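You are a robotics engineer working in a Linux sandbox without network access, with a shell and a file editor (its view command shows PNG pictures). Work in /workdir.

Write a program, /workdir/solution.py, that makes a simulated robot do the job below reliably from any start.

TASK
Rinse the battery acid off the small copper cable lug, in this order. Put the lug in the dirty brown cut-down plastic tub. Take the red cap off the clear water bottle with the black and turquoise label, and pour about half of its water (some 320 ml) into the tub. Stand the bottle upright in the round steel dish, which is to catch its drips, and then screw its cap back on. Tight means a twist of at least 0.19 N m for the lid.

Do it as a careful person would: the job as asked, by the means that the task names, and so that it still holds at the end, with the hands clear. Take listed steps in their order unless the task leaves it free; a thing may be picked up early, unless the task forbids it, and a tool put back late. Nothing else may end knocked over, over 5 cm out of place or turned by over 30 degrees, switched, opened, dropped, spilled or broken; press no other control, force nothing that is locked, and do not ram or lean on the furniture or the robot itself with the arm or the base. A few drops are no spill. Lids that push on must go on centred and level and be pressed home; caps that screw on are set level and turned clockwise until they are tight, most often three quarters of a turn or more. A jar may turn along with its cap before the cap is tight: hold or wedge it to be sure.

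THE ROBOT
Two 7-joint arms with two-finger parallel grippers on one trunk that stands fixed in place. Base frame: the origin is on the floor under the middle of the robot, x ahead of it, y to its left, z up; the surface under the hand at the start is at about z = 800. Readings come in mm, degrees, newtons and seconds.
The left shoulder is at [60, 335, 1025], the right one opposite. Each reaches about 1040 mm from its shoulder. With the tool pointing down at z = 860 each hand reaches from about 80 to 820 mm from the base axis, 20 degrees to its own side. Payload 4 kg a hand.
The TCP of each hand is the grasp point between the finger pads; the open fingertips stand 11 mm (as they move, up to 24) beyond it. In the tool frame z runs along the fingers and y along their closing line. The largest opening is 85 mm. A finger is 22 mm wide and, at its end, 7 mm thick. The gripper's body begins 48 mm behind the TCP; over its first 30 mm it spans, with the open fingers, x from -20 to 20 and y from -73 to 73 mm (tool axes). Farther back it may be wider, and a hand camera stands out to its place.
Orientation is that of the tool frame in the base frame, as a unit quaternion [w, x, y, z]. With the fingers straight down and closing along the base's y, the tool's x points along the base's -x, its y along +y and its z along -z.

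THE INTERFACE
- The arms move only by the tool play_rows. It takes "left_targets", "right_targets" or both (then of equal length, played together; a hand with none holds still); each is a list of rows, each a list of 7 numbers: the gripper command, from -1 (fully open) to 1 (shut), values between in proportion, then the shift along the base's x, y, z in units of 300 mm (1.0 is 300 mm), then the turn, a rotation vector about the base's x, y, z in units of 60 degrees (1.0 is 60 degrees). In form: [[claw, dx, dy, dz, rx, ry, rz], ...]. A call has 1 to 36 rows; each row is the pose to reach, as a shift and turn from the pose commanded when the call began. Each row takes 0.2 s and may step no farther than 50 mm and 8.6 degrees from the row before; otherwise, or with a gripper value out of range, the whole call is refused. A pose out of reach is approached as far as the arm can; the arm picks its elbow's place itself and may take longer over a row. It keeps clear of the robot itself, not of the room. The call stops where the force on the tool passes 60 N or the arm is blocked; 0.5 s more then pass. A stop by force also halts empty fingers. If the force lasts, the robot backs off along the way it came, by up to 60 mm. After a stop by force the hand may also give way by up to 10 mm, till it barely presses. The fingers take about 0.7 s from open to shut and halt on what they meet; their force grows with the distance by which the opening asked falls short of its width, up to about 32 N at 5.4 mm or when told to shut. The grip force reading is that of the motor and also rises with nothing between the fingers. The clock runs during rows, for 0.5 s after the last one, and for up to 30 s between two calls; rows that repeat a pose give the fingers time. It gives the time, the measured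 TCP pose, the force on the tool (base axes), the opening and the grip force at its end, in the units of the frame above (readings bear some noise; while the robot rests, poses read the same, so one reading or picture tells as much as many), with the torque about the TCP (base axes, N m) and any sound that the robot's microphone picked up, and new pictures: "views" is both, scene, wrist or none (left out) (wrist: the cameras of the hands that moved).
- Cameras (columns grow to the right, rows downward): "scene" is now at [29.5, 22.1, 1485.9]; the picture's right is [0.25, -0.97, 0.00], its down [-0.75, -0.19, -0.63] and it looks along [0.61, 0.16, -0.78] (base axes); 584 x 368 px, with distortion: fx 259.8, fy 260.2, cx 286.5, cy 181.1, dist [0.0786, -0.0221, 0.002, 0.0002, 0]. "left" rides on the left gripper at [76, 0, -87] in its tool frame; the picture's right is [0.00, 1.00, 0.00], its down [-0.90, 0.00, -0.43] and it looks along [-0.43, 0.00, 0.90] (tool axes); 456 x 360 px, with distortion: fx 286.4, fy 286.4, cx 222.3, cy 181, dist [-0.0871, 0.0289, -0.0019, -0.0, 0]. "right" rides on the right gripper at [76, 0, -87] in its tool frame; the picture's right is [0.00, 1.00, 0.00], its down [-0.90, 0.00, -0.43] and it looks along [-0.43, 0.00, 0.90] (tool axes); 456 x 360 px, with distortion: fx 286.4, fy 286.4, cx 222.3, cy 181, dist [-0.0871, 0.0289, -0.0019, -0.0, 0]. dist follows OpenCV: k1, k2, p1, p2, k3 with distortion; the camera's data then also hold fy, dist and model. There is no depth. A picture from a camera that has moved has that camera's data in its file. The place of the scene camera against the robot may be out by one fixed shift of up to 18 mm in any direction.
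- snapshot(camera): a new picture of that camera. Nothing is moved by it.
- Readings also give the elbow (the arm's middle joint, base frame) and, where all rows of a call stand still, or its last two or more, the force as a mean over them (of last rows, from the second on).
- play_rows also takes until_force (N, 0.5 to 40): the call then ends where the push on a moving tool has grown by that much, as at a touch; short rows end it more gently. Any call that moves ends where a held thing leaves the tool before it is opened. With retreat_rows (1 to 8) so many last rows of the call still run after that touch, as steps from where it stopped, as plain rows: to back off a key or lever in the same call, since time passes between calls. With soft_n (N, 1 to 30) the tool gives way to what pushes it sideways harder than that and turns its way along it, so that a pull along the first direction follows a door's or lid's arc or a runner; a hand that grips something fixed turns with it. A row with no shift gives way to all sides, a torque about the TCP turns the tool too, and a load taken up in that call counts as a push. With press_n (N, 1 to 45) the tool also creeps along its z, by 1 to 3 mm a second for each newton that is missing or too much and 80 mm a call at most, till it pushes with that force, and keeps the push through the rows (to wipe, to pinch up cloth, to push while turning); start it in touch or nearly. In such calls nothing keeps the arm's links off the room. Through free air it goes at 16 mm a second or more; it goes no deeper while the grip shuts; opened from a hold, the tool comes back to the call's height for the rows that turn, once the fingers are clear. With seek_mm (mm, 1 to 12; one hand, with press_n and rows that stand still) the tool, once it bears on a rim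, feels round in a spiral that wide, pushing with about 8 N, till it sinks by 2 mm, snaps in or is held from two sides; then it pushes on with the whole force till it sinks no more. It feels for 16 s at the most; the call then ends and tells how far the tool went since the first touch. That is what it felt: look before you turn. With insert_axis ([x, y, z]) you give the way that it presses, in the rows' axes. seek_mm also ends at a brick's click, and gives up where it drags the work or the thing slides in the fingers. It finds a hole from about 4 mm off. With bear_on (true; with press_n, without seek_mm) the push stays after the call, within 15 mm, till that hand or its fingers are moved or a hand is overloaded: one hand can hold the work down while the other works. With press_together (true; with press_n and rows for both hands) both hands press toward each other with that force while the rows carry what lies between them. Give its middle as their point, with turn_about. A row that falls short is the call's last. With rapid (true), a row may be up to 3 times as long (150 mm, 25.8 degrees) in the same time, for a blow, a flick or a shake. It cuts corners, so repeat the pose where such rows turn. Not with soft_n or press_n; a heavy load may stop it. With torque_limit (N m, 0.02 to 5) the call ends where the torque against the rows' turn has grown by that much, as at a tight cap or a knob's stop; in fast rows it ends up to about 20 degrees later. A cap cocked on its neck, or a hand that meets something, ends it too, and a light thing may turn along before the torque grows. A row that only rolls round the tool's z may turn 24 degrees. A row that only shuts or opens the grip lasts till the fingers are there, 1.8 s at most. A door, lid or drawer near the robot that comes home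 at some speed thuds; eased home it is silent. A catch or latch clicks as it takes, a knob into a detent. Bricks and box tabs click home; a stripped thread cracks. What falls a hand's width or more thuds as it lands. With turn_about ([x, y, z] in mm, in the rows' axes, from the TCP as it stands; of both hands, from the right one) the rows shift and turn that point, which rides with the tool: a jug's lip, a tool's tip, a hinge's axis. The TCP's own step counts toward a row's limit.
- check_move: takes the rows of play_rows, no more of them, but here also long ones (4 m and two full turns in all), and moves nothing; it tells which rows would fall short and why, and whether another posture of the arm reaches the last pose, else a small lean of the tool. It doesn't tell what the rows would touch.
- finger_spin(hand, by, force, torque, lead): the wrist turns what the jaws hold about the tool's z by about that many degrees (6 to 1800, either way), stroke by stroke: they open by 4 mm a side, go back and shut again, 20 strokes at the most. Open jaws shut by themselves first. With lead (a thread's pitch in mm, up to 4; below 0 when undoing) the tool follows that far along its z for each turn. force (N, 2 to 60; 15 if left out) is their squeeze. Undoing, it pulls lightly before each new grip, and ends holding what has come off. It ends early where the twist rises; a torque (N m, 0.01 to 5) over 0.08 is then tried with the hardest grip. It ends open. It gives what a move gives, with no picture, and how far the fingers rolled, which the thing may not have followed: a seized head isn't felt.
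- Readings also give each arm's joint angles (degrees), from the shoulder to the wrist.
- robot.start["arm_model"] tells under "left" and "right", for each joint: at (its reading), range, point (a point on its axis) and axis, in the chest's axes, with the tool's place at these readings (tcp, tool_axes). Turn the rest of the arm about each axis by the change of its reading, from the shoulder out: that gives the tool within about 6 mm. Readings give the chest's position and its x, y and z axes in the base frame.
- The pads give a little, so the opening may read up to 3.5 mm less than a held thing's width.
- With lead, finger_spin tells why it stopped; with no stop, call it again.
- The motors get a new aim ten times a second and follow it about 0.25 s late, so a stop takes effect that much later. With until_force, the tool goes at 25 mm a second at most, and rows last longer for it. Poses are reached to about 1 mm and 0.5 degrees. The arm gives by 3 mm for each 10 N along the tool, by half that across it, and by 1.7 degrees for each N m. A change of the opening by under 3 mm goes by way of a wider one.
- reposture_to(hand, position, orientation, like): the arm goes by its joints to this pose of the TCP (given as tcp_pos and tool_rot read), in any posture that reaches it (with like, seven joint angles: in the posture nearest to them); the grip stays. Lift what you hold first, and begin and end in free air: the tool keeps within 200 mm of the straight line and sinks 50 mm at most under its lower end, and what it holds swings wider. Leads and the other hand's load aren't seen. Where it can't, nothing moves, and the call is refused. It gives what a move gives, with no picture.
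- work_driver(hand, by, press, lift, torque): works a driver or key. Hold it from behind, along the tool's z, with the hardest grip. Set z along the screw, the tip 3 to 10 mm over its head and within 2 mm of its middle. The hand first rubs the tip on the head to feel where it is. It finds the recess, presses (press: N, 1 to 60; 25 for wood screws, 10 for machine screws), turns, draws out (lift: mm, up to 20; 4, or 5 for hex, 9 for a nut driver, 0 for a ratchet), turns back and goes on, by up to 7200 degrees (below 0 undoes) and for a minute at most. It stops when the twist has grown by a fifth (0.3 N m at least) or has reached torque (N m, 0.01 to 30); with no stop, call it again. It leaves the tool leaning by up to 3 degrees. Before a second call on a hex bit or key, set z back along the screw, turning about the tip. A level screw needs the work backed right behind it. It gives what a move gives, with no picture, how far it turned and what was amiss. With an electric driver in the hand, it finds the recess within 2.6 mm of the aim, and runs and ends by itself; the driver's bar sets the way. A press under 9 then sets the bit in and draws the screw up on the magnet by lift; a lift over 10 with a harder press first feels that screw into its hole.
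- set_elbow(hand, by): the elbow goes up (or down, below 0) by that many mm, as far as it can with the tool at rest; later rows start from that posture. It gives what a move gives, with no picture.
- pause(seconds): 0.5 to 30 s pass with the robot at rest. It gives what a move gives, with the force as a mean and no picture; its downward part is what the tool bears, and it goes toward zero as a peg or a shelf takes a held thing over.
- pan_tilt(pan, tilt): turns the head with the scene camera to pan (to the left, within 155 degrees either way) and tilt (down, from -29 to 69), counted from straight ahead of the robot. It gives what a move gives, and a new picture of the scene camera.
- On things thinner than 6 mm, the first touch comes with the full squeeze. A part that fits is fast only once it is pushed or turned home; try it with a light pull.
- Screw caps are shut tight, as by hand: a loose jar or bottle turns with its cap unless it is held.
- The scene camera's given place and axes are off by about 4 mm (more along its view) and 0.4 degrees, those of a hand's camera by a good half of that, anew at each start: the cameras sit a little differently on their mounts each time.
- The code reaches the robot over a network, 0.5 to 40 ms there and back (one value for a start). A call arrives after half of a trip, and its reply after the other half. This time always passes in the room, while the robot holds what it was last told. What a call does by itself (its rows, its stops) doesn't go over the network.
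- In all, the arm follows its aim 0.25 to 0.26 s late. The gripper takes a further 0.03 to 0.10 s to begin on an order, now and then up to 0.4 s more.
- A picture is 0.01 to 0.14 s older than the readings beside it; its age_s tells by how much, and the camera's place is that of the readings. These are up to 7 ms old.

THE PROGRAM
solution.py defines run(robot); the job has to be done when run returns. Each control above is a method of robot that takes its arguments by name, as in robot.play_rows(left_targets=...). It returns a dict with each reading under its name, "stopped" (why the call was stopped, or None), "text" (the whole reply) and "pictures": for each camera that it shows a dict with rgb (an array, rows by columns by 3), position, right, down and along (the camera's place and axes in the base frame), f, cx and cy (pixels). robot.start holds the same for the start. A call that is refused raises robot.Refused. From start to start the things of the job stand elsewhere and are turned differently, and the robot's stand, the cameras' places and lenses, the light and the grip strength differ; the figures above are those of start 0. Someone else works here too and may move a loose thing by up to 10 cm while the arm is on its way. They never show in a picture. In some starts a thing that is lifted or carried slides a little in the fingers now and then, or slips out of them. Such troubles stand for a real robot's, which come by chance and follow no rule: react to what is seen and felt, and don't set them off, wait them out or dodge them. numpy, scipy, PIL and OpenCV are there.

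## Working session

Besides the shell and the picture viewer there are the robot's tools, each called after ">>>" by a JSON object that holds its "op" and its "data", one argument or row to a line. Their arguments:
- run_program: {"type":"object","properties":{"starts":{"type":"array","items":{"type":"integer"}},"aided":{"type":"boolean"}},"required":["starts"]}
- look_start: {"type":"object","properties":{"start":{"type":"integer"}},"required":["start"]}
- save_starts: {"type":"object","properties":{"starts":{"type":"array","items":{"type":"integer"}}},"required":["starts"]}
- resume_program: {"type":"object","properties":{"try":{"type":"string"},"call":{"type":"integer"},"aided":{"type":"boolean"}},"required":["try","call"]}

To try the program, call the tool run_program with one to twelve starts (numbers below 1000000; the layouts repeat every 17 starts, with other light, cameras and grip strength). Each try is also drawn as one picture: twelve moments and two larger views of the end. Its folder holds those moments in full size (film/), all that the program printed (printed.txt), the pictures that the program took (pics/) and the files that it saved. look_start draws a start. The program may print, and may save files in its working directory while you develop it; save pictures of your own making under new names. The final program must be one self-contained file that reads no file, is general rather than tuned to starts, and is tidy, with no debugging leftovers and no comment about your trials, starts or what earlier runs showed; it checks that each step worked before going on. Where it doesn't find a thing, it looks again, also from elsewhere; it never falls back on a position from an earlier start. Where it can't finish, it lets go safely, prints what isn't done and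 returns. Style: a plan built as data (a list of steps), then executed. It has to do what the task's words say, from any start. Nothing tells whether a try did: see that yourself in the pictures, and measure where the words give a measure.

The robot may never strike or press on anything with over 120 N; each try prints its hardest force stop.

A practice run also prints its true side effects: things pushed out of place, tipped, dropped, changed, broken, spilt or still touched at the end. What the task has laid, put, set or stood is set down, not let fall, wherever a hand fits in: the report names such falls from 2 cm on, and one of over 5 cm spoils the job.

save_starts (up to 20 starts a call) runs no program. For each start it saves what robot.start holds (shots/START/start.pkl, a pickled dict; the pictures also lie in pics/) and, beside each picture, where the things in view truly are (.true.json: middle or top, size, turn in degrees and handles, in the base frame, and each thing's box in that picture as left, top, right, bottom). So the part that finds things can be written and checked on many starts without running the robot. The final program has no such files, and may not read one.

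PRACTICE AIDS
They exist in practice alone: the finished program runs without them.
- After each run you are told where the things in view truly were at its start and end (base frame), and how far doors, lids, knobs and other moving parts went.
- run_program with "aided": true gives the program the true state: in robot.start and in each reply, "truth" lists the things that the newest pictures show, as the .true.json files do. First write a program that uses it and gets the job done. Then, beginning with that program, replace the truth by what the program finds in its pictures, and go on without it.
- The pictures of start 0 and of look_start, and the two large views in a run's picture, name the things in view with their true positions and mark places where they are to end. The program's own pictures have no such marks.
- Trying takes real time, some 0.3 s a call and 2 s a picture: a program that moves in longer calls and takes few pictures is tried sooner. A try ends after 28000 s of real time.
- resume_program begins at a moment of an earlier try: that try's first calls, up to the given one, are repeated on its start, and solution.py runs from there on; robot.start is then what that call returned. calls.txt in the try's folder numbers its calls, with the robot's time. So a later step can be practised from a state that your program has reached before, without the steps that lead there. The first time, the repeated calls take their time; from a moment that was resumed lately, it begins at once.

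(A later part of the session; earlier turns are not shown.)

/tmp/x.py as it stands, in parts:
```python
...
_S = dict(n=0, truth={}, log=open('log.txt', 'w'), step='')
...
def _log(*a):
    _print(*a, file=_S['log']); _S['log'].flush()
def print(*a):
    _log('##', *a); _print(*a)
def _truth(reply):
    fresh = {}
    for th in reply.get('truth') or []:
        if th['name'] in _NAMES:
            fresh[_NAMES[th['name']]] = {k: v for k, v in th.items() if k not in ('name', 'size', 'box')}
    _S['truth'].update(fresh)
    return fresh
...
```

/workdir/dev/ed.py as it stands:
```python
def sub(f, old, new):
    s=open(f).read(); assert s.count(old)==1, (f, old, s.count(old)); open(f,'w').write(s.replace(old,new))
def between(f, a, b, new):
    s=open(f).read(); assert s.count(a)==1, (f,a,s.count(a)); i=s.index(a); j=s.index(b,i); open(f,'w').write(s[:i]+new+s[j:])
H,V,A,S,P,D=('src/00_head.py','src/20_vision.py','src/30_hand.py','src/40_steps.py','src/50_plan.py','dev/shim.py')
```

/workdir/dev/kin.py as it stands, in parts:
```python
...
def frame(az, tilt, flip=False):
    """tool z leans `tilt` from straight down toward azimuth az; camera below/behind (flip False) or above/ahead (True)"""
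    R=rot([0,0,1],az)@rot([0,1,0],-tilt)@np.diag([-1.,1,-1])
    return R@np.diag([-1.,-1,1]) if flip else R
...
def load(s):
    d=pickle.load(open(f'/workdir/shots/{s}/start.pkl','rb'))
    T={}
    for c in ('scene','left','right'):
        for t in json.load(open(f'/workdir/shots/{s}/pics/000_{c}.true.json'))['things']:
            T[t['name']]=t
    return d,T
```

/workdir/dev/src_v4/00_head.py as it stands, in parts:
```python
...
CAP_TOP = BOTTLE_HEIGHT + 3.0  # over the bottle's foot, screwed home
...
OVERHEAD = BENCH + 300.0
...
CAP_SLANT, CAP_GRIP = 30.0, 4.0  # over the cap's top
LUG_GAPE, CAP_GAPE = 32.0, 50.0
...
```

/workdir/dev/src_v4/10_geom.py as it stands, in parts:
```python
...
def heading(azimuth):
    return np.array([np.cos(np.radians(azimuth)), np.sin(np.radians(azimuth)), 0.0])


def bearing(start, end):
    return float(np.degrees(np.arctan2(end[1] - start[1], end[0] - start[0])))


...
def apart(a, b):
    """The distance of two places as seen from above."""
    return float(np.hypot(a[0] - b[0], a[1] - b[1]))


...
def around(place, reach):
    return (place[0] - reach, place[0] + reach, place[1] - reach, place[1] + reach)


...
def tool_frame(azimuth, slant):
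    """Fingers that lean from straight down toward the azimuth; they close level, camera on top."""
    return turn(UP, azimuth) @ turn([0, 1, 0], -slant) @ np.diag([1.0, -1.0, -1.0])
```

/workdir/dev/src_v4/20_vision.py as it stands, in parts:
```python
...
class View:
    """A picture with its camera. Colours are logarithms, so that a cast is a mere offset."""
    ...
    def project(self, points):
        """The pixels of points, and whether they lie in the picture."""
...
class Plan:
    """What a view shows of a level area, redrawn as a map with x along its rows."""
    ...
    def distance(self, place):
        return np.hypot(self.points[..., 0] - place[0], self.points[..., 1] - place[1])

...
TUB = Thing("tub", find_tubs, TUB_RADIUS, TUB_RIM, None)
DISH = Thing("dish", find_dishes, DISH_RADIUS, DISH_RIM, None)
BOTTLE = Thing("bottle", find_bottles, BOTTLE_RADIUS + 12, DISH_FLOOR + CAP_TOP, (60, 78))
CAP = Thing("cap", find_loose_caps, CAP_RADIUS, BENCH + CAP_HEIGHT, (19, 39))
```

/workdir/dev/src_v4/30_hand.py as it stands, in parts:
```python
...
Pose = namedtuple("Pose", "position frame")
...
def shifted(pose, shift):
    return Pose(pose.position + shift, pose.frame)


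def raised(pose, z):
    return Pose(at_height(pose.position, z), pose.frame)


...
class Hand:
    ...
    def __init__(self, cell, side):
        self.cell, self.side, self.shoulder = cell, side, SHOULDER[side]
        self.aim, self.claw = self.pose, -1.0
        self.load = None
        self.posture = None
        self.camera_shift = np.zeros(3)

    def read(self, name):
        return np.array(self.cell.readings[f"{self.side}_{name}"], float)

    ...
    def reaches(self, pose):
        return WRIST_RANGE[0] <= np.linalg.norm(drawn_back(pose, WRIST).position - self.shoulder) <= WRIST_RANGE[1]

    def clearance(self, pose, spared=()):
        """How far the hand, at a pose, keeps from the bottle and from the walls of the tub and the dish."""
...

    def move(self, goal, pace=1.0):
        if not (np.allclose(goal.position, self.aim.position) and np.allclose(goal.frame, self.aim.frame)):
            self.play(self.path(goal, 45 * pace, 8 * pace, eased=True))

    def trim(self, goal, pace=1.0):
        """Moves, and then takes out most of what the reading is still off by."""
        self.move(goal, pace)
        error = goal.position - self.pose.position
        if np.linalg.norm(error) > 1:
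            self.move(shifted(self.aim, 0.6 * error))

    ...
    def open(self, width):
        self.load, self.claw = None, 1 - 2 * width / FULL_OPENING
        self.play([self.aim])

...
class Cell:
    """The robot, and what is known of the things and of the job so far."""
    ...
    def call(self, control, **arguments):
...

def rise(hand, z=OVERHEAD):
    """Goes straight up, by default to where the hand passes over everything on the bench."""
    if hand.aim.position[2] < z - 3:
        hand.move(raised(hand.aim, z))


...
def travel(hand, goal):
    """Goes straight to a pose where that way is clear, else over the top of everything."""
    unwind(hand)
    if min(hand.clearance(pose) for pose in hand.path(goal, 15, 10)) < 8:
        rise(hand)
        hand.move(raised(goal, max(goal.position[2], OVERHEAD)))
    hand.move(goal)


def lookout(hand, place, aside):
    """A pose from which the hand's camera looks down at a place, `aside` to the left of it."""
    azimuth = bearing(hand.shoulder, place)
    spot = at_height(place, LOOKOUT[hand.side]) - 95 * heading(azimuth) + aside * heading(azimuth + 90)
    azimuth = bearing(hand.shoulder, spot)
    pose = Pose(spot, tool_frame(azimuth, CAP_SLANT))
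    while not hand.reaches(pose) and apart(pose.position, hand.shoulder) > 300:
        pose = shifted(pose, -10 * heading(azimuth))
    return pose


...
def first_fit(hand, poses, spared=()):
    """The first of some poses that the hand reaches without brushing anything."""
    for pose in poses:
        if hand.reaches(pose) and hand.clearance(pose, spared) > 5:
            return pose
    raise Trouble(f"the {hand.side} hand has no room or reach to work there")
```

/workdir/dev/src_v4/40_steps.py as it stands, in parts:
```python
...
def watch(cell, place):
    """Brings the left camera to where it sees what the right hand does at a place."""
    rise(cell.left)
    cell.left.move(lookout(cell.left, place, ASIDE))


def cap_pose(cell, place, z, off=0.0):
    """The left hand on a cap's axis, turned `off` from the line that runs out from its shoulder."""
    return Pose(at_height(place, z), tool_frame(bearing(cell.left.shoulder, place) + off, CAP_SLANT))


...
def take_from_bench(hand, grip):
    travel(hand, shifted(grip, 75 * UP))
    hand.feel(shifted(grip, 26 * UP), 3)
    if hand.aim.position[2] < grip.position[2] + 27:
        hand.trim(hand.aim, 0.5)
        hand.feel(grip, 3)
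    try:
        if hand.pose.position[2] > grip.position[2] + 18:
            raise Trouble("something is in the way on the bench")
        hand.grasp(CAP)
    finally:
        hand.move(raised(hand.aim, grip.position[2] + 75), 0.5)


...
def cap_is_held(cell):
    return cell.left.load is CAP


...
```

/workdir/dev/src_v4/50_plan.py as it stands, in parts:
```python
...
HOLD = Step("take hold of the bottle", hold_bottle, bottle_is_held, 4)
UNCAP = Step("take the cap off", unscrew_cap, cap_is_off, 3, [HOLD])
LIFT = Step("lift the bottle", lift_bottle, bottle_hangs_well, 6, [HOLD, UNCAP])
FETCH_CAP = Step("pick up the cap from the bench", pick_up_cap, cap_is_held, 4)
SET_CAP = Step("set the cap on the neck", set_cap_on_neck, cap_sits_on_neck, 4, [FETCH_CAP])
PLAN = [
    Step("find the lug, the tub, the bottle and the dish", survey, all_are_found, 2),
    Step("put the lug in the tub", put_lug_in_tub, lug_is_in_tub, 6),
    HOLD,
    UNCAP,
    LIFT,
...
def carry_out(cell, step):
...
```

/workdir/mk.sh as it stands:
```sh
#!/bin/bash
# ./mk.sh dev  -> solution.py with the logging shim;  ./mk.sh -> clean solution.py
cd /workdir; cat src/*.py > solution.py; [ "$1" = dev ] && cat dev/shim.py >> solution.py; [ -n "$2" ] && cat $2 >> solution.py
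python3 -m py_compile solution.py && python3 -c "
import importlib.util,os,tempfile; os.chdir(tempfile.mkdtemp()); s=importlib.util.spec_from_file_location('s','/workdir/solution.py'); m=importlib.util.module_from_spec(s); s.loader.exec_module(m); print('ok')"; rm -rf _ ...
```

View /workdir/view/a.png

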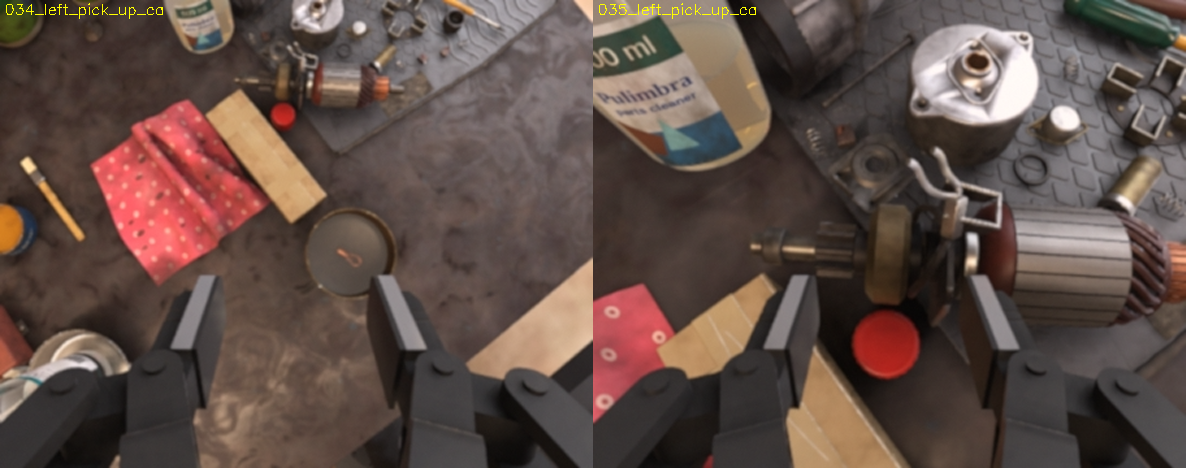

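```bash
cd /workdir && python3 - <<'E'
exec(open('dev/ed.py').read())
sub(A,'''        self.posture = None
        self.camera_shift''','''        self.posture = None
        self.blocked = []  # grips on the way to which it met something
        self.camera_shift''')
sub(A,'''    def move(self, goal, pace=1.0):
        if not''','''    def move(self, goal, pace=None):
        pace = pace or (0.6 if self.load else 1.0)
        if not''')
sub(A,"    def trim(self, goal, pace=1.0):","    def trim(self, goal, pace=None):")
sub(A,'''def rise(hand, z=OVERHEAD):
    """Goes straight up, by default to where the hand passes over everything on the bench."""
    if hand.aim.position[2] < z - 3:
        hand.move(raised(hand.aim, z))
''','''def within_reach(hand, pose):
    """The pose, drawn toward the shoulder if it lies too far out."""
    while not hand.reaches(pose) and apart(pose.position, hand.shoulder) > 500:
        pose = shifted(pose, -10 * heading(bearing(hand.shoulder, pose.position)))
    return pose


def rise(hand, z=OVERHEAD):
    """Goes up, by default to where the hand passes over everything on the bench."""
    if hand.aim.position[2] < z - 3:
        hand.move(within_reach(hand, raised(hand.aim, z)))
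''')
sub(A,'''        hand.move(raised(goal, max(goal.position[2], OVERHEAD)))''','''        hand.move(within_reach(hand, raised(goal, max(goal.position[2], OVERHEAD))))''')
sub(A,'''    azimuth = bearing(hand.shoulder, spot)
    pose = Pose(spot, tool_frame(azimuth, CAP_SLANT))
    while not hand.reaches(pose) and apart(pose.position, hand.shoulder) > 300:
        pose = shifted(pose, -10 * heading(azimuth))
    return pose
''','''    return within_reach(hand, Pose(spot, tool_frame(bearing(hand.shoulder, spot), CAP_SLANT)))
''')
sub(A,'''    for pose in poses:
        if hand.reaches(pose) and hand.clearance(pose, spared) > 5:
            return pose''','''    for pose in poses:
        blocked = any(np.linalg.norm(pose.position - grip.position) < 30 and abs(pose.frame[:, 1] @ grip.frame[:, 1]) > 0.9
                      for grip in hand.blocked)
        if hand.reaches(pose) and hand.clearance(pose, spared) > 5 and not blocked:
            return pose''')
sub(S,'''        if hand.pose.position[2] > grip.position[2] + 18:
            raise Trouble''','''        if hand.pose.position[2] > grip.position[2] + 18:
            hand.blocked.append(grip)
            raise Trouble''')
sub(S,'''        hand.move(raised(hand.aim, grip.position[2] + 75), 0.5)
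''','''        hand.move(within_reach(hand, raised(hand.aim, grip.position[2] + 75)), 0.5)
''')
sub(S,'''    rise(hand)
    hand.open(CAP_GAPE)

    def hover''','''    rise(hand)
    hand.open(CAP_GAPE - 5)

    def hover''')
sub(P,"pick_up_cap, cap_is_held, 4)","pick_up_cap, cap_is_held, 6)")
E
cat > dev/x_drop.py <<'E'


# ---- DEV: practice drops of the cap at random points of its way; no lug, no pour
_D = dict(wait=None, first=None)
_call2 = Cell.call
def _dropping(self, control, **k):
    rows = k.get('left_targets')
    if rows and self.left.load is CAP and _D['wait'] is not None and len(k) == 1:
        way = np.cumsum(np.linalg.norm(np.diff(np.array([[0] * 7] + rows)[:, 1:4], axis=0), axis=1)) * 300
        if way[-1] > 60:
            if way[-1] > _D['wait']:
                i = int(np.argmax(way >= _D['wait'])); _D['wait'] = None; _D['first'] = []
                rows = [list(r) for r in (rows + [rows[-1]] * 8)[:max(len(rows), i + 8)]][:36]
                for r in rows[i:i + 3]: r[0] = 0.05
                _D['at'] = self.left.aim.position + np.array(rows[min(i + 1, len(rows) - 1)][1:4]) * 300
                k = dict(left_targets=rows)
            else: _D['wait'] -= way[-1]
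    r = _call2(self, control, **k)
    if control in ('snapshot', 'pan_tilt') and _D['first'] == []:
        _D['first'] = [(t['centre'], t.get('tilt')) for t in r.get('truth') or [] if t['name'] == 'lid']
    return r
Cell.call = _dropping
def run(robot):
    _S['t0'] = _tm.time(); _truth(robot.start); cell = Cell(robot); hand = cell.left
    rng = np.random.default_rng(int(abs(robot.start['left_tcp_pos'][1] * 10 + robot.start['pictures']['scene']['f'] * 1000)))
    STAND = next(s for s in PLAN if s.act is stand_bottle_in_dish)
    def fetch():
        t0 = cell.readings['clock']; ok = carry_out(cell, FETCH_CAP)
        print('DROP', _D['at'].round(), '->', _D['first'], ok, round(cell.readings['clock'] - t0)); return ok
    try:
        for step in (PLAN[0], HOLD, UNCAP):
            if not carry_out(cell, step): return print('early end')
        _D['wait'] = rng.uniform(10, 330)
        for step in (LIFT, STAND, HOLD):
            if not carry_out(cell, step): return print('early end')
        for n in range(2):
            if not cap_is_held(cell) and not fetch(): return
            if n == 1: break
            _D['wait'] = None; watch(cell, cell.places[TUB]); _D['wait'] = rng.uniform(10, 400)
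            try:
                watch(cell, cell.places[DISH]); hand.move(cap_pose(cell, cell.places[BOTTLE], cell.ground + CAP_TOP + 58))
                _D['wait'] = 0; hand.move(shifted(hand.aim, (-61, 0, 0)))
            except Trouble: pass
            cell.call('pause', seconds=3)
        for step in PLAN[-3:]:
            if not carry_out(cell, step): return print('early end')
        print('all done')
    except Exception:
        _log(_tb.format_exc()); raise
E
./mk.sh dev dev/x_drop.py
```

```text
ok
```

>>> {"op": "run_program", "data": {
  "starts": [0,1,3,4,9,11,13,14,15,16],
  "aided": true
}}

```text
start 0: the program ran to its end; ended at 494 s after 280 calls; force stops 0; side effects: battery water/cap on the floor; picture: runs/019_start0/film.png
truly, at the start (base frame, mm): cable lug middle [548.0, -312.0, 805.0], turned -95.0 degrees; cut-down tub middle [557.0, -84.0, 837.0], turned 81.0 degrees; deionised water bottle middle [430.0, 364.0, 921.0], turned -12.0 degrees; dish top [709.0, 176.0, 814.0], turned -118.0 degrees; lid middle [430.0, 364.0, 1035.0], turned -12.0 degrees
truly, at the end (base frame, mm): cable lug middle [548.0, -312.0, 805.0], turned -95.0 degrees; cut-down tub middle [557.0, -84.0, 837.0], turned 81.0 degrees; deionised water bottle middle [709.0, 178.0, 935.0], turned -20.0 degrees; dish top [709.0, 176.0, 814.0], turned -118.0 degrees; scrap of emery cloth middle [712.0, -415.0, 806.0], its own corners [[696.0, -372.0, 805.0], [692.0, -457.0, 807.0], [729.0, -458.0, 806.0], [732.0, -374.0, 807.0]], 94% lying open; carbon brush middle [728.0, -508.0, 811.0], turned -80.0 degrees; carbon brush middle [740.0, -472.0, 811.0], turned 10.0 degrees; keeper sleeve middle [758.0, -548.0, 813.0], turned -90.0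 degrees; solenoid plunger middle [771.0, -405.0, 813.0], turned -80.0 degrees; starter armature middle [791.0, -310.0, 834.0], turned -131.0 degrees
truly, parts that move: shift fork turns from 0 (shut) to 22 (open) degrees: -0 at the start, -0 to -0 on the way, -0 at the end; centre plate turns from 0 (shut) to 360 (open) degrees: 0 at the start, 0 to 0 on the way, 0 at the end; tester switch turns from -18 (shut) to 18 (open) degrees: -17.9 at the start, -17.9 to -17.9 on the way, -17.9 at the end; growler switch turns from -18 (shut) to 18 (open) degrees: -17.9 at the start, -17.9 to -17.9 on the way, -17.9 at the end; drive pinion slides from 0 (shut) to 15 (open) mm: -0 at the start, -0 to -0 on the way, -0 at the end; vice jaw slides from 0 (shut) to 80 (open) mm: 0 at the start, 0 to 0 on the way, 0 at the end
Tried to lift the bottle, but the cap slipped out of the fingers.
Tried to pick up the cap from the bench, but the cap is nowhere to be seen.
Tried to pick up the cap from the bench, but the cap is nowhere to be seen.
Tried to pick up the cap from the bench, but the cap is nowhere to be seen.
Tried to pick up the cap from the bench, but the cap is nowhere to be seen.
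Tried to pick up the cap from the bench, but the cap is nowhere to be seen.
Tried to pick up the cap from the bench, but the cap is nowhere to be seen.
DROP [ 465.  300. 1129.] -> [] False 365

start 1: the program ran to its end; ended at 496 s after 280 calls; force stops 0; side effects: none; picture: runs/019_start1/film.png
truly, at the start (base frame, mm): cable lug middle [524.0, -418.0, 805.0], turned 21.0 degrees; cut-down tub middle [494.0, -293.0, 837.0], turned -27.0 degrees; deionised water bottle middle [354.0, 43.0, 921.0], turned 144.0 degrees; dish top [628.0, 137.0, 814.0], turned 114.0 degrees; lid middle [354.0, 43.0, 1035.0], turned 144.0 degrees
truly, at the end (base frame, mm): cable lug middle [524.0, -418.0, 805.0], turned 21.0 degrees; cut-down tub middle [494.0, -293.0, 837.0], turned -27.0 degrees; deionised water bottle middle [630.0, 140.0, 935.0], turned 105.0 degrees; dish top [628.0, 137.0, 814.0], turned 114.0 degrees; scrap of emery cloth middle [662.0, -415.0, 806.0], its own corners [[646.0, -372.0, 805.0], [642.0, -457.0, 807.0], [679.0, -458.0, 806.0], [682.0, -374.0, 807.0]], 94% lying open; carbon brush middle [678.0, -508.0, 811.0], turned -80.0 degrees; carbon brush middle [690.0, -472.0, 811.0], turned 10.0 degrees; keeper sleeve middle [708.0, -548.0, 813.0], turned -90.0 degrees; solenoid plunger middle [721.0, -405.0, 813.0], turned -80.0 degrees; starter armature middle [741.0, -310.0, 834.0], turned -131.0 degrees; brush holder middle [758.0, -490.0, 810.0], turned -70.0 degrees; shift fork middle [767.0, -289.0, 868.0], turned to -0.0 degrees (shut 0.0, open 22.0); worn carbon brush middle [777.0, -570.0, 811.0], turned -120.0 degrees; shaft cap middle [784.0, -420.0, 811.0], turned -90.0 degrees; rubber ring middle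 [772.0, -383.0, 806.0], turned -90.0 degrees; centre plate middle [757.0, -291.0, 839.0], turned to 0.0 degrees (shut 0.0, open 360.0)
truly, parts that move: shift fork turns from 0 (shut) to 22 (open) degrees: -0 at the start, -0 to -0 on the way, -0 at the end; centre plate turns from 0 (shut) to 360 (open) degrees: 0 at the start, 0 to 0 on the way, 0 at the end; drive pinion slides from 0 (shut) to 15 (open) mm: -0 at the start, -0 to -0 on the way, -0 at the end; tester switch turns from -18 (shut) to 18 (open) degrees: -17.9 at the start, -17.9 to -17.9 on the way, -17.9 at the end; spray trigger turns from 0 (shut) to 16 (open) degrees: -0 at the start, -0 to -0 on the way, -0 at the end; growler switch turns from -18 (shut) to 18 (open) degrees: -17.9 at the start, -17.9 to -17.9 on the way, -17.9 at the end; vice jaw slides from 0 (shut) to 80 (open) mm: 0 at the start, 0 to 0 on the way, 0 at the end
Tried to lift the bottle, but the cap slipped out of the fingers.
Tried to pick up the cap from the bench, but the cap is nowhere to be seen.
Tried to pick up the cap from the bench, but the cap is nowhere to be seen.
Tried to pick up the cap from the bench, but the cap is nowhere to be seen.
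Tried to pick up the cap from the bench, but the cap is nowhere to be seen.
Tried to pick up the cap from the bench, but the cap is nowhere to be seen.
Tried to pick up the cap from the bench, but the cap is nowhere to be seen.
DROP [ 467.  -58. 1177.] -> [([739.0, -94.0, 813.0], 177)] False 372

start 3: the program ran to its end; ended at 478 s after 277 calls; force stops 0; side effects: battery water/cap on the floor; picture: runs/019_start3/film.png
truly, at the start (base frame, mm): cable lug middle [394.0, -347.0, 805.0], turned 164.0 degrees; cut-down tub middle [536.0, -115.0, 837.0], turned 41.0 degrees; deionised water bottle middle [523.0, 224.0, 921.0], turned -50.0 degrees; dish top [707.0, 138.0, 815.0], turned 142.0 degrees; lid middle [523.0, 224.0, 1035.0], turned -50.0 degrees
truly, at the end (base frame, mm): cable lug middle [394.0, -347.0, 805.0], turned 164.0 degrees; cut-down tub middle [536.0, -115.0, 837.0], turned 41.0 degrees; deionised water bottle middle [702.0, 142.0, 936.0], turned -60.0 degrees; dish top [708.0, 137.0, 814.0], turned 144.0 degrees; carbon brush middle [728.0, -458.0, 811.0], turned -80.0 degrees; scrap of emery cloth middle [712.0, -365.0, 806.0], its own corners [[696.0, -322.0, 805.0], [692.0, -407.0, 807.0], [729.0, -408.0, 806.0], [732.0, -324.0, 807.0]], 94% lying open; carbon brush middle [740.0, -422.0, 811.0], turned 10.0 degrees; keeper sleeve middle [758.0, -498.0, 813.0], turned -90.0 degrees
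truly, parts that move: shift fork turns from 0 (shut) to 22 (open) degrees: -0 at the start, -0 to -0 on the way, -0 at the end; centre plate turns from 0 (shut) to 360 (open) degrees: 0 at the start, 0 to 0 on the way, 0 at the end; tester switch turns from -18 (shut) to 18 (open) degrees: -17.9 at the start, -17.9 to -17.9 on the way, -17.9 at the end; growler switch turns from -18 (shut) to 18 (open) degrees: -17.9 at the start, -17.9 to -17.9 on the way, -17.9 at the end; spray trigger turns from 0 (shut) to 16 (open) degrees: -0 at the start, -0 to -0 on the way, -0 at the end
Tried to stand the bottle in the dish, but the cap slipped out of the fingers.
Tried to pick up the cap from the bench, but the cap is nowhere to be seen.
Tried to pick up the cap from the bench, but the cap is nowhere to be seen.
Tried to pick up the cap from the bench, but the cap is nowhere to be seen.
Tried to pick up the cap from the bench, but the cap is nowhere to be seen.
Tried to pick up the cap from the bench, but the cap is nowhere to be seen.
Tried to pick up the cap from the bench, but the cap is nowhere to be seen.
DROP [ 611.  143. 1230.] -> [] False 362

start 4: the program ran to its end; ended at 489 s after 296 calls; force stops 0; side effects: battery water/cap on the floor; picture: runs/019_start4/film.png
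truly, at the start (base frame, mm): cable lug middle [430.0, -231.0, 805.0], turned -175.0 degrees; cut-down tub middle [485.0, 76.0, 837.0], turned 175.0 degrees; deionised water bottle middle [511.0, 273.0, 921.0], turned -53.0 degrees; dish top [740.0, 77.0, 815.0], turned 60.0 degrees; lid middle [511.0, 273.0, 1035.0], turned -53.0 degrees
truly, at the end (base frame, mm): cable lug middle [430.0, -231.0, 805.0], turned -175.0 degrees; cut-down tub middle [485.0, 76.0, 837.0], turned 175.0 degrees; deionised water bottle middle [734.0, 82.0, 936.0], turned -76.0 degrees; dish top [747.0, 78.0, 815.0], turned 62.0 degrees; carbon brush middle [778.0, -458.0, 811.0], turned -80.0 degrees; scrap of emery cloth middle [762.0, -365.0, 806.0], its own corners [[746.0, -322.0, 805.0], [742.0, -407.0, 807.0], [779.0, -408.0, 806.0], [782.0, -324.0, 807.0]], 94% lying open
truly, parts that move: tester switch turns from -18 (shut) to 18 (open) degrees: -17.9 at the start, -17.9 to -17.9 on the way, -17.9 at the end; shift fork turns from 0 (shut) to 22 (open) degrees: -0 at the start, -0 to -0 on the way, -0 at the end; drive pinion slides from 0 (shut) to 15 (open) mm: -0 at the start, -0 to -0 on the way, -0 at the end; centre plate turns from 0 (shut) to 360 (open) degrees: 0 at the start, 0 to 0 on the way, 0 at the end; growler switch turns from -18 (shut) to 18 (open) degrees: -17.9 at the start, -17.9 to -17.9 on the way, -17.9 at the end
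Tried to lift the bottle, but the cap slipped out of the fingers.
Tried to lift the bottle, but the check failed.
Tried to pick up the cap from the bench, but the cap is nowhere to be seen.
Tried to pick up the cap from the bench, but the cap is nowhere to be seen.
Tried to pick up the cap from the bench, but the cap is nowhere to be seen.
Tried to pick up the cap from the bench, but the cap is nowhere to be seen.
Tried to pick up the cap from the bench, but the cap is nowhere to be seen.
Tried to pick up the cap from the bench, but the cap is nowhere to be seen.
DROP [ 494.  258. 1154.] -> [] False 348

start 9: the program crashed; ended at 471 s after 282 calls; force stops 0; side effects: battery water/cap on the floor; battery water is still touched; picture: runs/019_start9/film.png
truly, at the start (base frame, mm): cable lug middle [475.0, -437.0, 805.0], turned 112.0 degrees; cut-down tub middle [475.0, -130.0, 837.0], turned 58.0 degrees; deionised water bottle middle [491.0, 22.0, 921.0], turned -151.0 degrees; lid middle [491.0, 22.0, 1035.0], turned -151.0 degrees; steel parts dish middle [650.0, 32.0, 822.0], turned 79.0 degrees
truly, at the end (base frame, mm): cable lug middle [475.0, -437.0, 805.0], turned 112.0 degrees; cut-down tub middle [475.0, -130.0, 837.0], turned 58.0 degrees; deionised water bottle middle [647.0, 35.0, 936.0], turned -177.0 degrees; dish top [648.0, 34.0, 815.0], turned 76.0 degrees; steel parts dish middle [648.0, 34.0, 822.0], turned 76.0 degrees; spotted rag middle [754.0, -61.0, 807.0], its own corners [[651.0, 51.0, 800.0], [653.0, -157.0, 801.0], [852.0, -148.0, 801.0], [859.0, 29.0, 801.0]], 74% lying open; taped carton middle [705.0, -187.0, 818.0], turned -89.0 degrees; grease brush middle [853.0, 104.0, 803.0], turned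 2.0 degrees; tester switch middle [668.0, 282.0, 824.0], turned to -17.9 degrees (shut -18.0, open 18.0); grease tin middle [850.0, 180.0, 817.0], turned -90.0 degrees; growler switch middle [866.0, 284.0, 840.0], turned to -17.9 degrees (shut -18.0, open 18.0); spray bottle middle [914.0, -232.0, 907.0], turned -104.0 degrees; spray head middle [912.0, -238.0, 943.0], turned -104.0 degrees; spray trigger middle [909.0, -253.0, 1037.0], turned to -0.0 degrees (shut 0.0, open 16.0); new carbon brush middle [670.0, 420.0, 807.0], turned -50.0 degrees; engine valve middle [1038.0, -94.0, 850.0], turned -90.0 degrees
truly, parts that move: shift fork turns from 0 (shut) to 22 (open) degrees: -0 at the start, -0 to -0 on the way, -0 at the end; centre plate turns from 0 (shut) to 360 (open) degrees: 0 at the start, 0 to 0 on the way, 0 at the end; drive pinion slides from 0 (shut) to 15 (open) mm: -0 at the start, -0 to -0 on the way, -0 at the end; tester switch turns from -18 (shut) to 18 (open) degrees: -17.9 at the start, -17.9 to -17.9 on the way, -17.9 at the end; spray trigger turns from 0 (shut) to 16 (open) degrees: -0 at the start, -0 to -0 on the way, -0 at the end; growler switch turns from -18 (shut) to 18 (open) degrees: -17.9 at the start, -17.9 to -17.9 on the way, -17.9 at the end
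Tried to stand the bottle in the dish, but the cap slipped out of the fingers.
Tried to stand the bottle in the dish, but the fallen cap lay in the dish.
DROP [ 552.   72. 1230.] -> [([613.0, 3.0, 832.0], 91)] True 63
Traceback (most recent call last):
  File "solution.py", line 1467, in run
    _D['wait'] = None; watch(cell, cell.places[TUB]); _D['wait'] = rng.uniform(10, 400)
                       ~~~~~^^^^^^^^^^^^^^^^^^^^^^^^
  File "solution.py", line 802, in watch
    cell.left.move(lookout(cell.left, place, ASIDE))
    ~~~~~~~~~~~~~~^^^^^^^^^^^^^^^^^^^^^^^^^^^^^^^^^^
  File "solution.py", line 520, in move
    self.play(self.path(goal, 45 * pace, 8 * pace, eased=True))
    ~~~~~~~~~^^^^^^^^^^^^^^^^^^^^^^^^^^^^^^^^^^^^^^^^^^^^^^^^^^
  File "solution.py", line 503, in play
    self.check_load(stopped)
    ~~~~~~~~~~~~~~~^^^^^^^^^
  File "solution.py", line 492, in check_load
    raise Trouble(f"the {lost.name} slipped out of the fingers")
<run_path>.Trouble: the cap slipped out of the fingers

start 11: the program ran to its end; ended at 423 s after 261 calls; force stops 0; side effects: battery water/cap was dropped, not set down; picture: runs/019_start11/film.png
truly, at the start (base frame, mm): cable lug middle [597.0, -409.0, 805.0], turned -49.0 degrees; cut-down tub middle [483.0, -102.0, 837.0], turned 23.0 degrees; deionised water bottle middle [451.0, 165.0, 921.0], turned -157.0 degrees; dish top [671.0, 226.0, 814.0], turned -71.0 degrees; lid middle [451.0, 165.0, 1035.0], turned -157.0 degrees; steel parts dish middle [671.0, 226.0, 821.0], turned -71.0 degrees
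truly, at the end (base frame, mm): cable lug middle [597.0, -409.0, 805.0], turned -49.0 degrees; cut-down tub middle [483.0, -102.0, 837.0], turned 23.0 degrees; deionised water bottle middle [673.0, 227.0, 935.0], turned 174.0 degrees; dish top [671.0, 226.0, 814.0], turned -71.0 degrees; lid middle [673.0, 227.0, 1049.0], turned 134.0 degrees; scrap of emery cloth middle [712.0, -365.0, 806.0], its own corners [[696.0, -322.0, 805.0], [692.0, -407.0, 807.0], [729.0, -408.0, 806.0], [732.0, -324.0, 807.0]], 94% lying open; starter armature middle [791.0, -260.0, 834.0], turned -131.0 degrees; steel parts dish middle [671.0, 226.0, 821.0], turned -71.0 degrees; carbon brush middle [740.0, -422.0, 811.0], turned 10.0 degrees; shift fork middle [817.0, -239.0, 868.0], turned to -0.0 degrees (shut 0.0, open 22.0); tester switch middle [718.0, 332.0, 824.0], turned to -17.9 degrees (shut -18.0, open 18.0); taped carton middle [755.0, -137.0, 818.0], turned -89.0 degrees; carbon brush middle [728.0, -458.0, 811.0], turned -80.0 degrees; solenoid plunger middle [771.0, -355.0, 813.0], turned -80.0 degrees; centre plate middle [807.0, -241.0, 839.0], turned to 0.0 degrees (shut 0.0, open 360.0)
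truly, parts that move: shift fork turns from 0 (shut) to 22 (open) degrees: -0 at the start, -0 to -0 on the way, -0 at the end; centre plate turns from 0 (shut) to 360 (open) degrees: 0 at the start, 0 to 0 on the way, 0 at the end; tester switch turns from -18 (shut) to 18 (open) degrees: -17.9 at the start, -17.9 to -17.9 on the way, -17.9 at the end; growler switch turns from -18 (shut) to 18 (open) degrees: -17.9 at the start, -17.9 to -17.9 on the way, -17.9 at the end; drive pinion slides from 0 (shut) to 15 (open) mm: -0 at the start, -0 to -0 on the way, -0 at the end
Tried to lift the bottle, but the cap slipped out of the fingers.
DROP [ 493.   98. 1180.] -> [([468.0, 272.0, 811.0], 0)] True 111
DROP [ 567.  238. 1230.] -> [([558.0, 201.0, 811.0], 0)] True 109
The cap took 265 degrees and a twist of 0.54 N m.
all done

start 13: the program ran to its end; ended at 700 s after 390 calls; force stops 0; side effects: battery water/cap was dropped, not set down; picture: runs/019_start13/film.png
truly, at the start (base frame, mm): cable lug middle [502.0, 39.0, 805.0], turned 71.0 degrees; cut-down tub middle [577.0, -142.0, 837.0], turned 170.0 degrees; deionised water bottle middle [479.0, 337.0, 921.0], turned -68.0 degrees; dish top [652.0, 255.0, 814.0], turned 19.0 degrees; lid middle [479.0, 337.0, 1035.0], turned -68.0 degrees
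truly, at the end (base frame, mm): cable lug middle [502.0, 39.0, 805.0], turned 71.0 degrees; cut-down tub middle [577.0, -142.0, 837.0], turned 170.0 degrees; deionised water bottle middle [653.0, 256.0, 935.0], turned -71.0 degrees; dish top [652.0, 255.0, 814.0], turned 19.0 degrees; carbon brush middle [728.0, -458.0, 811.0], turned -80.0 degrees; scrap of emery cloth middle [712.0, -365.0, 806.0], its own corners [[696.0, -322.0, 805.0], [692.0, -407.0, 807.0], [729.0, -408.0, 806.0], [732.0, -324.0, 807.0]], 94% lying open; carbon brush middle [740.0, -422.0, 811.0], turned 10.0 degrees; keeper sleeve middle [758.0, -498.0, 813.0], turned -90.0 degrees
truly, parts that move: shift fork turns from 0 (shut) to 22 (open) degrees: -0 at the start, -0 to -0 on the way, -0 at the end; centre plate turns from 0 (shut) to 360 (open) degrees: 0 at the start, 0 to 0 on the way, 0 at the end; tester switch turns from -18 (shut) to 18 (open) degrees: -17.9 at the start, -17.9 to -17.9 on the way, -17.9 at the end; growler switch turns from -18 (shut) to 18 (open) degrees: -17.9 at the start, -17.9 to -17.9 on the way, -17.9 at the end; drive pinion slides from 0 (shut) to 15 (open) mm: -0 at the start, -0 to -0 on the way, -0 at the end; spray trigger turns from 0 (shut) to 16 (open) degrees: -0 at the start, -0 to -0 on the way, -0 at the end
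Tried to lift the bottle, but the cap slipped out of the fingers.
DROP [ 567.  118. 1191.] -> [([548.0, 178.0, 811.0], 180)] True 197
Tried to pick up the cap from the bench, but the cap is nowhere to be seen.
Tried to pick up the cap from the bench, but the cap is nowhere to be seen.
Tried to pick up the cap from the bench, but the cap is nowhere to be seen.
Tried to pick up the cap from the bench, but the cap is nowhere to be seen.
Tried to pick up the cap from the bench, but the cap is nowhere to be seen.
Tried to pick up the cap from the bench, but the cap is nowhere to be seen.
DROP [ 578.  376. 1230.] -> [] False 363

start 14: the program ran to its end; ended at 332 s after 208 calls; force stops 0; side effects: battery water/cap was dropped, not set down; picture: runs/019_start14/film.png
truly, at the start (base frame, mm): cable lug middle [389.0, 57.0, 805.0], turned 42.0 degrees; cut-down tub middle [496.0, -33.0, 837.0], turned 21.0 degrees; deionised water bottle middle [372.0, 371.0, 921.0], turned -60.0 degrees; dish top [604.0, 228.0, 814.0], turned 111.0 degrees; lid middle [372.0, 371.0, 1035.0], turned -60.0 degrees; steel parts dish middle [604.0, 228.0, 821.0], turned 111.0 degrees; tester switch middle [668.0, 382.0, 824.0], turned to -17.9 degrees (shut -18.0, open 18.0)
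truly, at the end (base frame, mm): cable lug middle [389.0, 57.0, 805.0], turned 42.0 degrees; cut-down tub middle [496.0, -33.0, 837.0], turned 21.0 degrees; deionised water bottle middle [599.0, 236.0, 935.0], turned -70.0 degrees; dish top [604.0, 228.0, 814.0], turned 111.0 degrees; lid middle [525.0, 190.0, 817.0], turned 138.0 degrees; steel parts dish middle [604.0, 228.0, 821.0], turned 111.0 degrees; tester switch middle [668.0, 382.0, 824.0], turned to -17.9 degrees (shut -18.0, open 18.0); spotted rag middle [754.0, 40.0, 807.0], its own corners [[652.0, 150.0, 801.0], [653.0, -57.0, 801.0], [852.0, -48.0, 801.0], [861.0, 128.0, 801.0]], 74% lying open; taped carton middle [705.0, -87.0, 818.0], turned -89.0 degrees; grease tin middle [850.0, 280.0, 817.0], turned -90.0 degrees; grease brush middle [853.0, 204.0, 803.0], turned 2.0 degrees; new carbon brush middle [670.0, 520.0, 807.0], turned -50.0 degrees; carbon brush middle [678.0, -408.0, 811.0], turned -80.0 degrees; keeper sleeve middle [708.0, -448.0, 813.0], turned -90.0 degrees; carbon brush middle [690.0, -372.0, 811.0], turned 10.0 degrees; scrap of emery cloth middle [662.0, -315.0, 806.0], its own corners [[646.0, -272.0, 805.0], [642.0, -357.0, 807.0], [679.0, -358.0, 806.0], [682.0, -274.0, 807.0]], 94% lying open
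truly, parts that move: tester switch turns from -18 (shut) to 18 (open) degrees: -17.9 at the start, -17.9 to -17.9 on the way, -17.9 at the end; shift fork turns from 0 (shut) to 22 (open) degrees: -0 at the start, -0 to -0 on the way, -0 at the end; centre plate turns from 0 (shut) to 360 (open) degrees: 0 at the start, 0 to 0 on the way, 0 at the end; drive pinion slides from 0 (shut) to 15 (open) mm: -0 at the start, -0 to -0 on the way, -0 at the end; growler switch turns from -18 (shut) to 18 (open) degrees: -17.9 at the start, -17.9 to -17.9 on the way, -17.9 at the end
Tried to lift the bottle, but the cap slipped out of the fingers.
DROP [ 443.  240. 1172.] -> [([500.0, 163.0, 811.0], 0)] True 103
Tried to pick up the cap from the bench, but the left hand has no room or reach to work there.
Tried to pick up the cap from the bench, but the left hand has no room or reach to work there.
Tried to pick up the cap from the bench, but the left hand has no room or reach to work there.
Tried to pick up the cap from the bench, but the left hand has no room or reach to work there.
Tried to pick up the cap from the bench, but the left hand has no room or reach to work there.
Tried to pick up the cap from the bench, but the left hand has no room or reach to work there.
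DROP [ 521.  282. 1230.] -> [([525.0, 190.0, 817.0], 90)] False 93

start 15: the program ran to its end; ended at 467 s after 280 calls; force stops 0; side effects: battery water/cap on the floor; picture: runs/019_start15/film.png
truly, at the start (base frame, mm): cable lug middle [593.0, -66.0, 805.0], turned -124.0 degrees; cut-down tub middle [490.0, 47.0, 837.0], turned 150.0 degrees; deionised water bottle middle [459.0, 225.0, 921.0], turned -105.0 degrees; dish top [708.0, 212.0, 814.0], turned -40.0 degrees; lid middle [459.0, 225.0, 1035.0], turned -105.0 degrees
truly, at the end (base frame, mm): cable lug middle [593.0, -66.0, 805.0], turned -124.0 degrees; cut-down tub middle [490.0, 47.0, 837.0], turned 150.0 degrees; deionised water bottle middle [707.0, 217.0, 935.0], turned -129.0 degrees; dish top [708.0, 212.0, 814.0], turned -40.0 degrees; carbon brush middle [778.0, -408.0, 811.0], turned -80.0 degrees
truly, parts that move: tester switch turns from -18 (shut) to 18 (open) degrees: -17.9 at the start, -17.9 to -17.9 on the way, -17.9 at the end; growler switch turns from -18 (shut) to 18 (open) degrees: -17.9 at the start, -17.9 to -17.9 on the way, -17.9 at the end; drive pinion slides from 0 (shut) to 15 (open) mm: -0 at the start, -0 to -0 on the way, -0 at the end; centre plate turns from 0 (shut) to 360 (open) degrees: 0 at the start, 0 to 0 on the way, 0 at the end
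Tried to lift the bottle, but the cap slipped out of the fingers.
Tried to pick up the cap from the bench, but the cap is nowhere to be seen.
Tried to pick up the cap from the bench, but the cap is nowhere to be seen.
Tried to pick up the cap from the bench, but the cap is nowhere to be seen.
Tried to pick up the cap from the bench, but the cap is nowhere to be seen.
Tried to pick up the cap from the bench, but the cap is nowhere to be seen.
Tried to pick up the cap from the bench, but the cap is nowhere to be seen.
DROP [ 476.  221. 1152.] -> [] False 347

start 16: the program ran to its end; ended at 215 s after 141 calls; force stops 0; side effects: none; picture: runs/019_start16/film.png
truly, at the start (base frame, mm): cable lug middle [591.0, -279.0, 805.0], turned -172.0 degrees; cut-down tub middle [423.0, 149.0, 837.0], turned -167.0 degrees; deionised water bottle middle [547.0, 401.0, 921.0], turned -24.0 degrees; dish top [653.0, 138.0, 814.0], turned 97.0 degrees; lid middle [547.0, 401.0, 1035.0], turned -24.0 degrees; steel parts dish middle [653.0, 138.0, 821.0], turned 97.0 degrees
truly, at the end (base frame, mm): cable lug middle [591.0, -279.0, 805.0], turned -172.0 degrees; cut-down tub middle [423.0, 149.0, 837.0], turned -167.0 degrees; deionised water bottle middle [651.0, 141.0, 935.0], turned -34.0 degrees; dish top [653.0, 138.0, 814.0], turned 97.0 degrees; lid middle [663.0, 223.0, 817.0], turned -106.0 degrees; steel parts dish middle [653.0, 138.0, 821.0], turned 97.0 degrees; grease tin middle [900.0, 280.0, 817.0], turned -90.0 degrees; spotted rag middle [804.0, 40.0, 807.0], its own corners [[702.0, 150.0, 801.0], [703.0, -57.0, 801.0], [902.0, -48.0, 801.0], [911.0, 128.0, 801.0]], 74% lying open; grease brush middle [903.0,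 204.0, 803.0], turned 2.0 degrees; growler switch middle [916.0, 384.0, 840.0], turned to -17.9 degrees (shut -18.0, open 18.0); new carbon brush middle [720.0, 520.0, 807.0], turned -50.0 degrees; 50 amp fuse link middle [785.0, 530.0, 804.0], turned -108.0 degrees; taped carton middle [755.0, -87.0, 818.0], turned -89.0 degrees; new carbon brush middle [720.0, 565.0, 807.0], turned -70.0 degrees; 30 amp fuse link middle [785.0, 590.0, 804.0], turned -78.0 degrees; keeper sleeve middle [758.0, -448.0, 813.0], turned -90.0 degrees
truly, parts that move: shift fork turns from 0 (shut) to 22 (open) degrees: -0 at the start, -0 to -0 on the way, -0 at the end; tester switch turns from -18 (shut) to 18 (open) degrees: -17.9 at the start, -17.9 to -17.9 on the way, -17.9 at the end; growler switch turns from -18 (shut) to 18 (open) degrees: -17.9 at the start, -17.9 to -17.9 on the way, -17.9 at the end; drive pinion slides from 0 (shut) to 15 (open) mm: -0 at the start, -0 to -0 on the way, -0 at the end; centre plate turns from 0 (shut) to 360 (open) degrees: 0 at the start, 0 to 0 on the way, 0 at the end; spray trigger turns from 0 (shut) to 16 (open) degrees: -0 at the start, -0 to -0 on the way, -0 at the end
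Tried to lift the bottle, but the cap slipped out of the fingers.
Tried to pick up the cap from the bench, but the left hand has no room or reach to work there.
Tried to pick up the cap from the bench, but the left hand has no room or reach to work there.
Tried to pick up the cap from the bench, but the left hand has no room or reach to work there.
Tried to pick up the cap from the bench, but the left hand has no room or reach to work there.
Tried to pick up the cap from the bench, but the left hand has no room or reach to work there.
Tried to pick up the cap from the bench, but the left hand has no room or reach to work there.
DROP [ 501.  378. 1139.] -> [([663.0, 223.0, 817.0], 90)] False 95
```

```bash
cd /workdir
grep -E "gauge|lift|##" runs/019_start4/log.txt | head -12; grep -l lid /dev/null; grep -E "snap.*lid \[ ?73" runs/019_start1/log.txt | awk '{print $3,$4}' | head -5 | tr '\n' ' '; ls runs/019_start1/snap_0[12]* | head -20 | xargs -n1 basename | tr '\n' ' '; cat dev/tv.py
```

```text
===== lift the bottle
## Tried to lift the bottle, but the cap slipped out of the fingers.
      gauge right 55.0 true 49.4
## Tried to lift the bottle, but the check failed.
      gauge right 55.2 true 49.3
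      gauge right 55.0 true 49.2
      gauge right 0.0 true -0.1
[119s/143] lift_bottle True
      gauge right 0.0 true -0.1
      gauge right 0.0 true -0.5
      gauge right 0.0 true 1.6
## Tried to pick up the cap from the bench, but the cap is nowhere to be seen.
9 left 14 right 15 left 16 right 17 left snap_010_right_lift_bottl.pkl snap_011_right_stand_bott.pkl snap_012_left_stand_bott.pkl snap_013_left_stand_bott.pkl snap_014_right_stand_bott.pkl snap_015_left_stand_bott.pkl snap_016_right_stand_bott.pkl snap_017_left_stand_bott.pkl snap_018_left_stand_bott.pkl snap_019_left_hold_bottl.pkl snap_020_left_hold_bottl.pkl snap_021_left_pick_up_ca.pkl snap_022_scene_pick_up_ca.pkl snap_023_scene_pick_up_ca.pkl snap_024_left_pick_up_ca.pkl snap_025_left_pick_up_ca.pkl snap_026_left_pick_up_ca.pkl snap_027_left_pick_up_ca.pkl snap_028_left_pick_up_ca.pkl snap_029_left_pick_up_ca.pkl import sys,glob; sys.path.insert(0,'/workdir/dev')
from kin import load
import pickle, time
for f in sorted(glob.glob('/workdir/src/[012]*.py')): exec(open(f).read())
np.set_printoptions(precision=2,suppress=True,linewidth=200)
def truth(T):
    o={k:np.array(T[n]['centre'],float) for k,n in (('lug','cable lug'),('tub','cut-down tub'),('cap','lid')) if n in T}
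    o['dish']=np.array(T['dish']['top'] if 'dish' in T else T['steel parts dish']['centre'],float) if ('dish' in T or 'steel parts dish' in T) else None
    return o
```

```bash
cd /workdir && cat > dev/t_rag.py <<'E'
exec(open('dev/tv.py').read())
from PIL import Image
tiles=[]
for f in sorted(glob.glob('runs/019_start1/snap_0[23]*_left*.pkl'))[:14]:
    d=pickle.load(open(f,'rb')); v=View(d['pic']); c=np.array([739,-94,813.])
    u,w,s=v.project(c)
    if not s: continue
    plan=Plan(v,around(c,110),814,1.0)
    red=ndimage.gaussian_filter(plan.red+np.minimum(plan.yellow,0),1.0); red-=np.median(red[plan.shown])
    D=plan.distance(c)
    print(f[-30:],'cap',np.percentile(plan.red[D<13],[20,50,80]),np.percentile(plan.yellow[D<13],[20,50,80]),np.percentile(plan.light[D<13],[50]),'rag',np.percentile(plan.red[(D>28)&(D<45)],[20,50,80,98]),np.percentile(plan.yellow[(D>28)&(D<45)],[20,50,80]),np.percentile(plan.light[(D>28)&(D<45)],[50]))
    im=np.asarray(d['pic']['rgb']); u,w=int(u),int(w); t=np.zeros((120,120,3),np.uint8); p=im[max(w-60,0):w+60,max(u-60,0):u+60]; t[:p.shape[0],:p.shape[1]]=p
    tiles.append(cv2.resize(t,None,fx=2.5,fy=2.5,interpolation=cv2.INTER_CUBIC))
Image.fromarray(np.hstack(tiles[:5])).save('view/a.png')
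E
python3 dev/t_rag.py
```

```text
1/snap_020_left_hold_bottl.pkl cap [1.02 1.24 1.41] [0.03 0.07 0.1 ] [3.78] rag [0.76 0.87 0.94 1.03] [-0.05 -0.01  0.04] [4.56]
1/snap_021_left_pick_up_ca.pkl cap [1.2  1.3  1.43] [0.09 0.12 0.14] [3.82] rag [0.75 0.84 0.92 1.  ] [-0.07 -0.03  0.02] [4.74]
1/snap_024_left_pick_up_ca.pkl cap [1.07 1.21 1.38] [0.04 0.08 0.11] [3.7] rag [0.76 0.87 0.94 1.03] [-0.05 -0.01  0.04] [4.55]
1/snap_026_left_pick_up_ca.pkl cap [1.17 1.23 1.33] [0.06 0.09 0.12] [3.82] rag [0.75 0.86 0.93 1.02] [-0.06 -0.02  0.03] [4.7]
1/snap_027_left_pick_up_ca.pkl cap [1.28 1.38 1.49] [0.09 0.12 0.14] [3.8] rag [0.75 0.84 0.92 1.01] [-0.05 -0.02  0.03] [4.74]
1/snap_030_left_pick_up_ca.pkl cap [1.12 1.19 1.36] [0.07 0.11 0.14] [3.81] rag [0.75 0.84 0.92 1.01] [-0.07 -0.03  0.02] [4.72]
1/snap_031_left_pick_up_ca.pkl cap [1.21 1.32 1.44] [0.08 0.1  0.13] [3.78] rag [0.74 0.83 0.9  1.02] [-0.06 -0.03  0.02] [4.78]
1/snap_034_left_pick_up_ca.pkl cap [1.17 1.27 1.42] [0.08 0.11 0.14] [3.76] rag [0.73 0.83 0.9  1.  ] [-0.07 -0.03  0.01] [4.71]
1/snap_035_left_pick_up_ca.pkl cap [1.06 1.27 1.41] [0.07 0.09 0.13] [3.83] rag [0.74 0.82 1.04 1.34] [-0.07 -0.02  0.05] [4.71]
```

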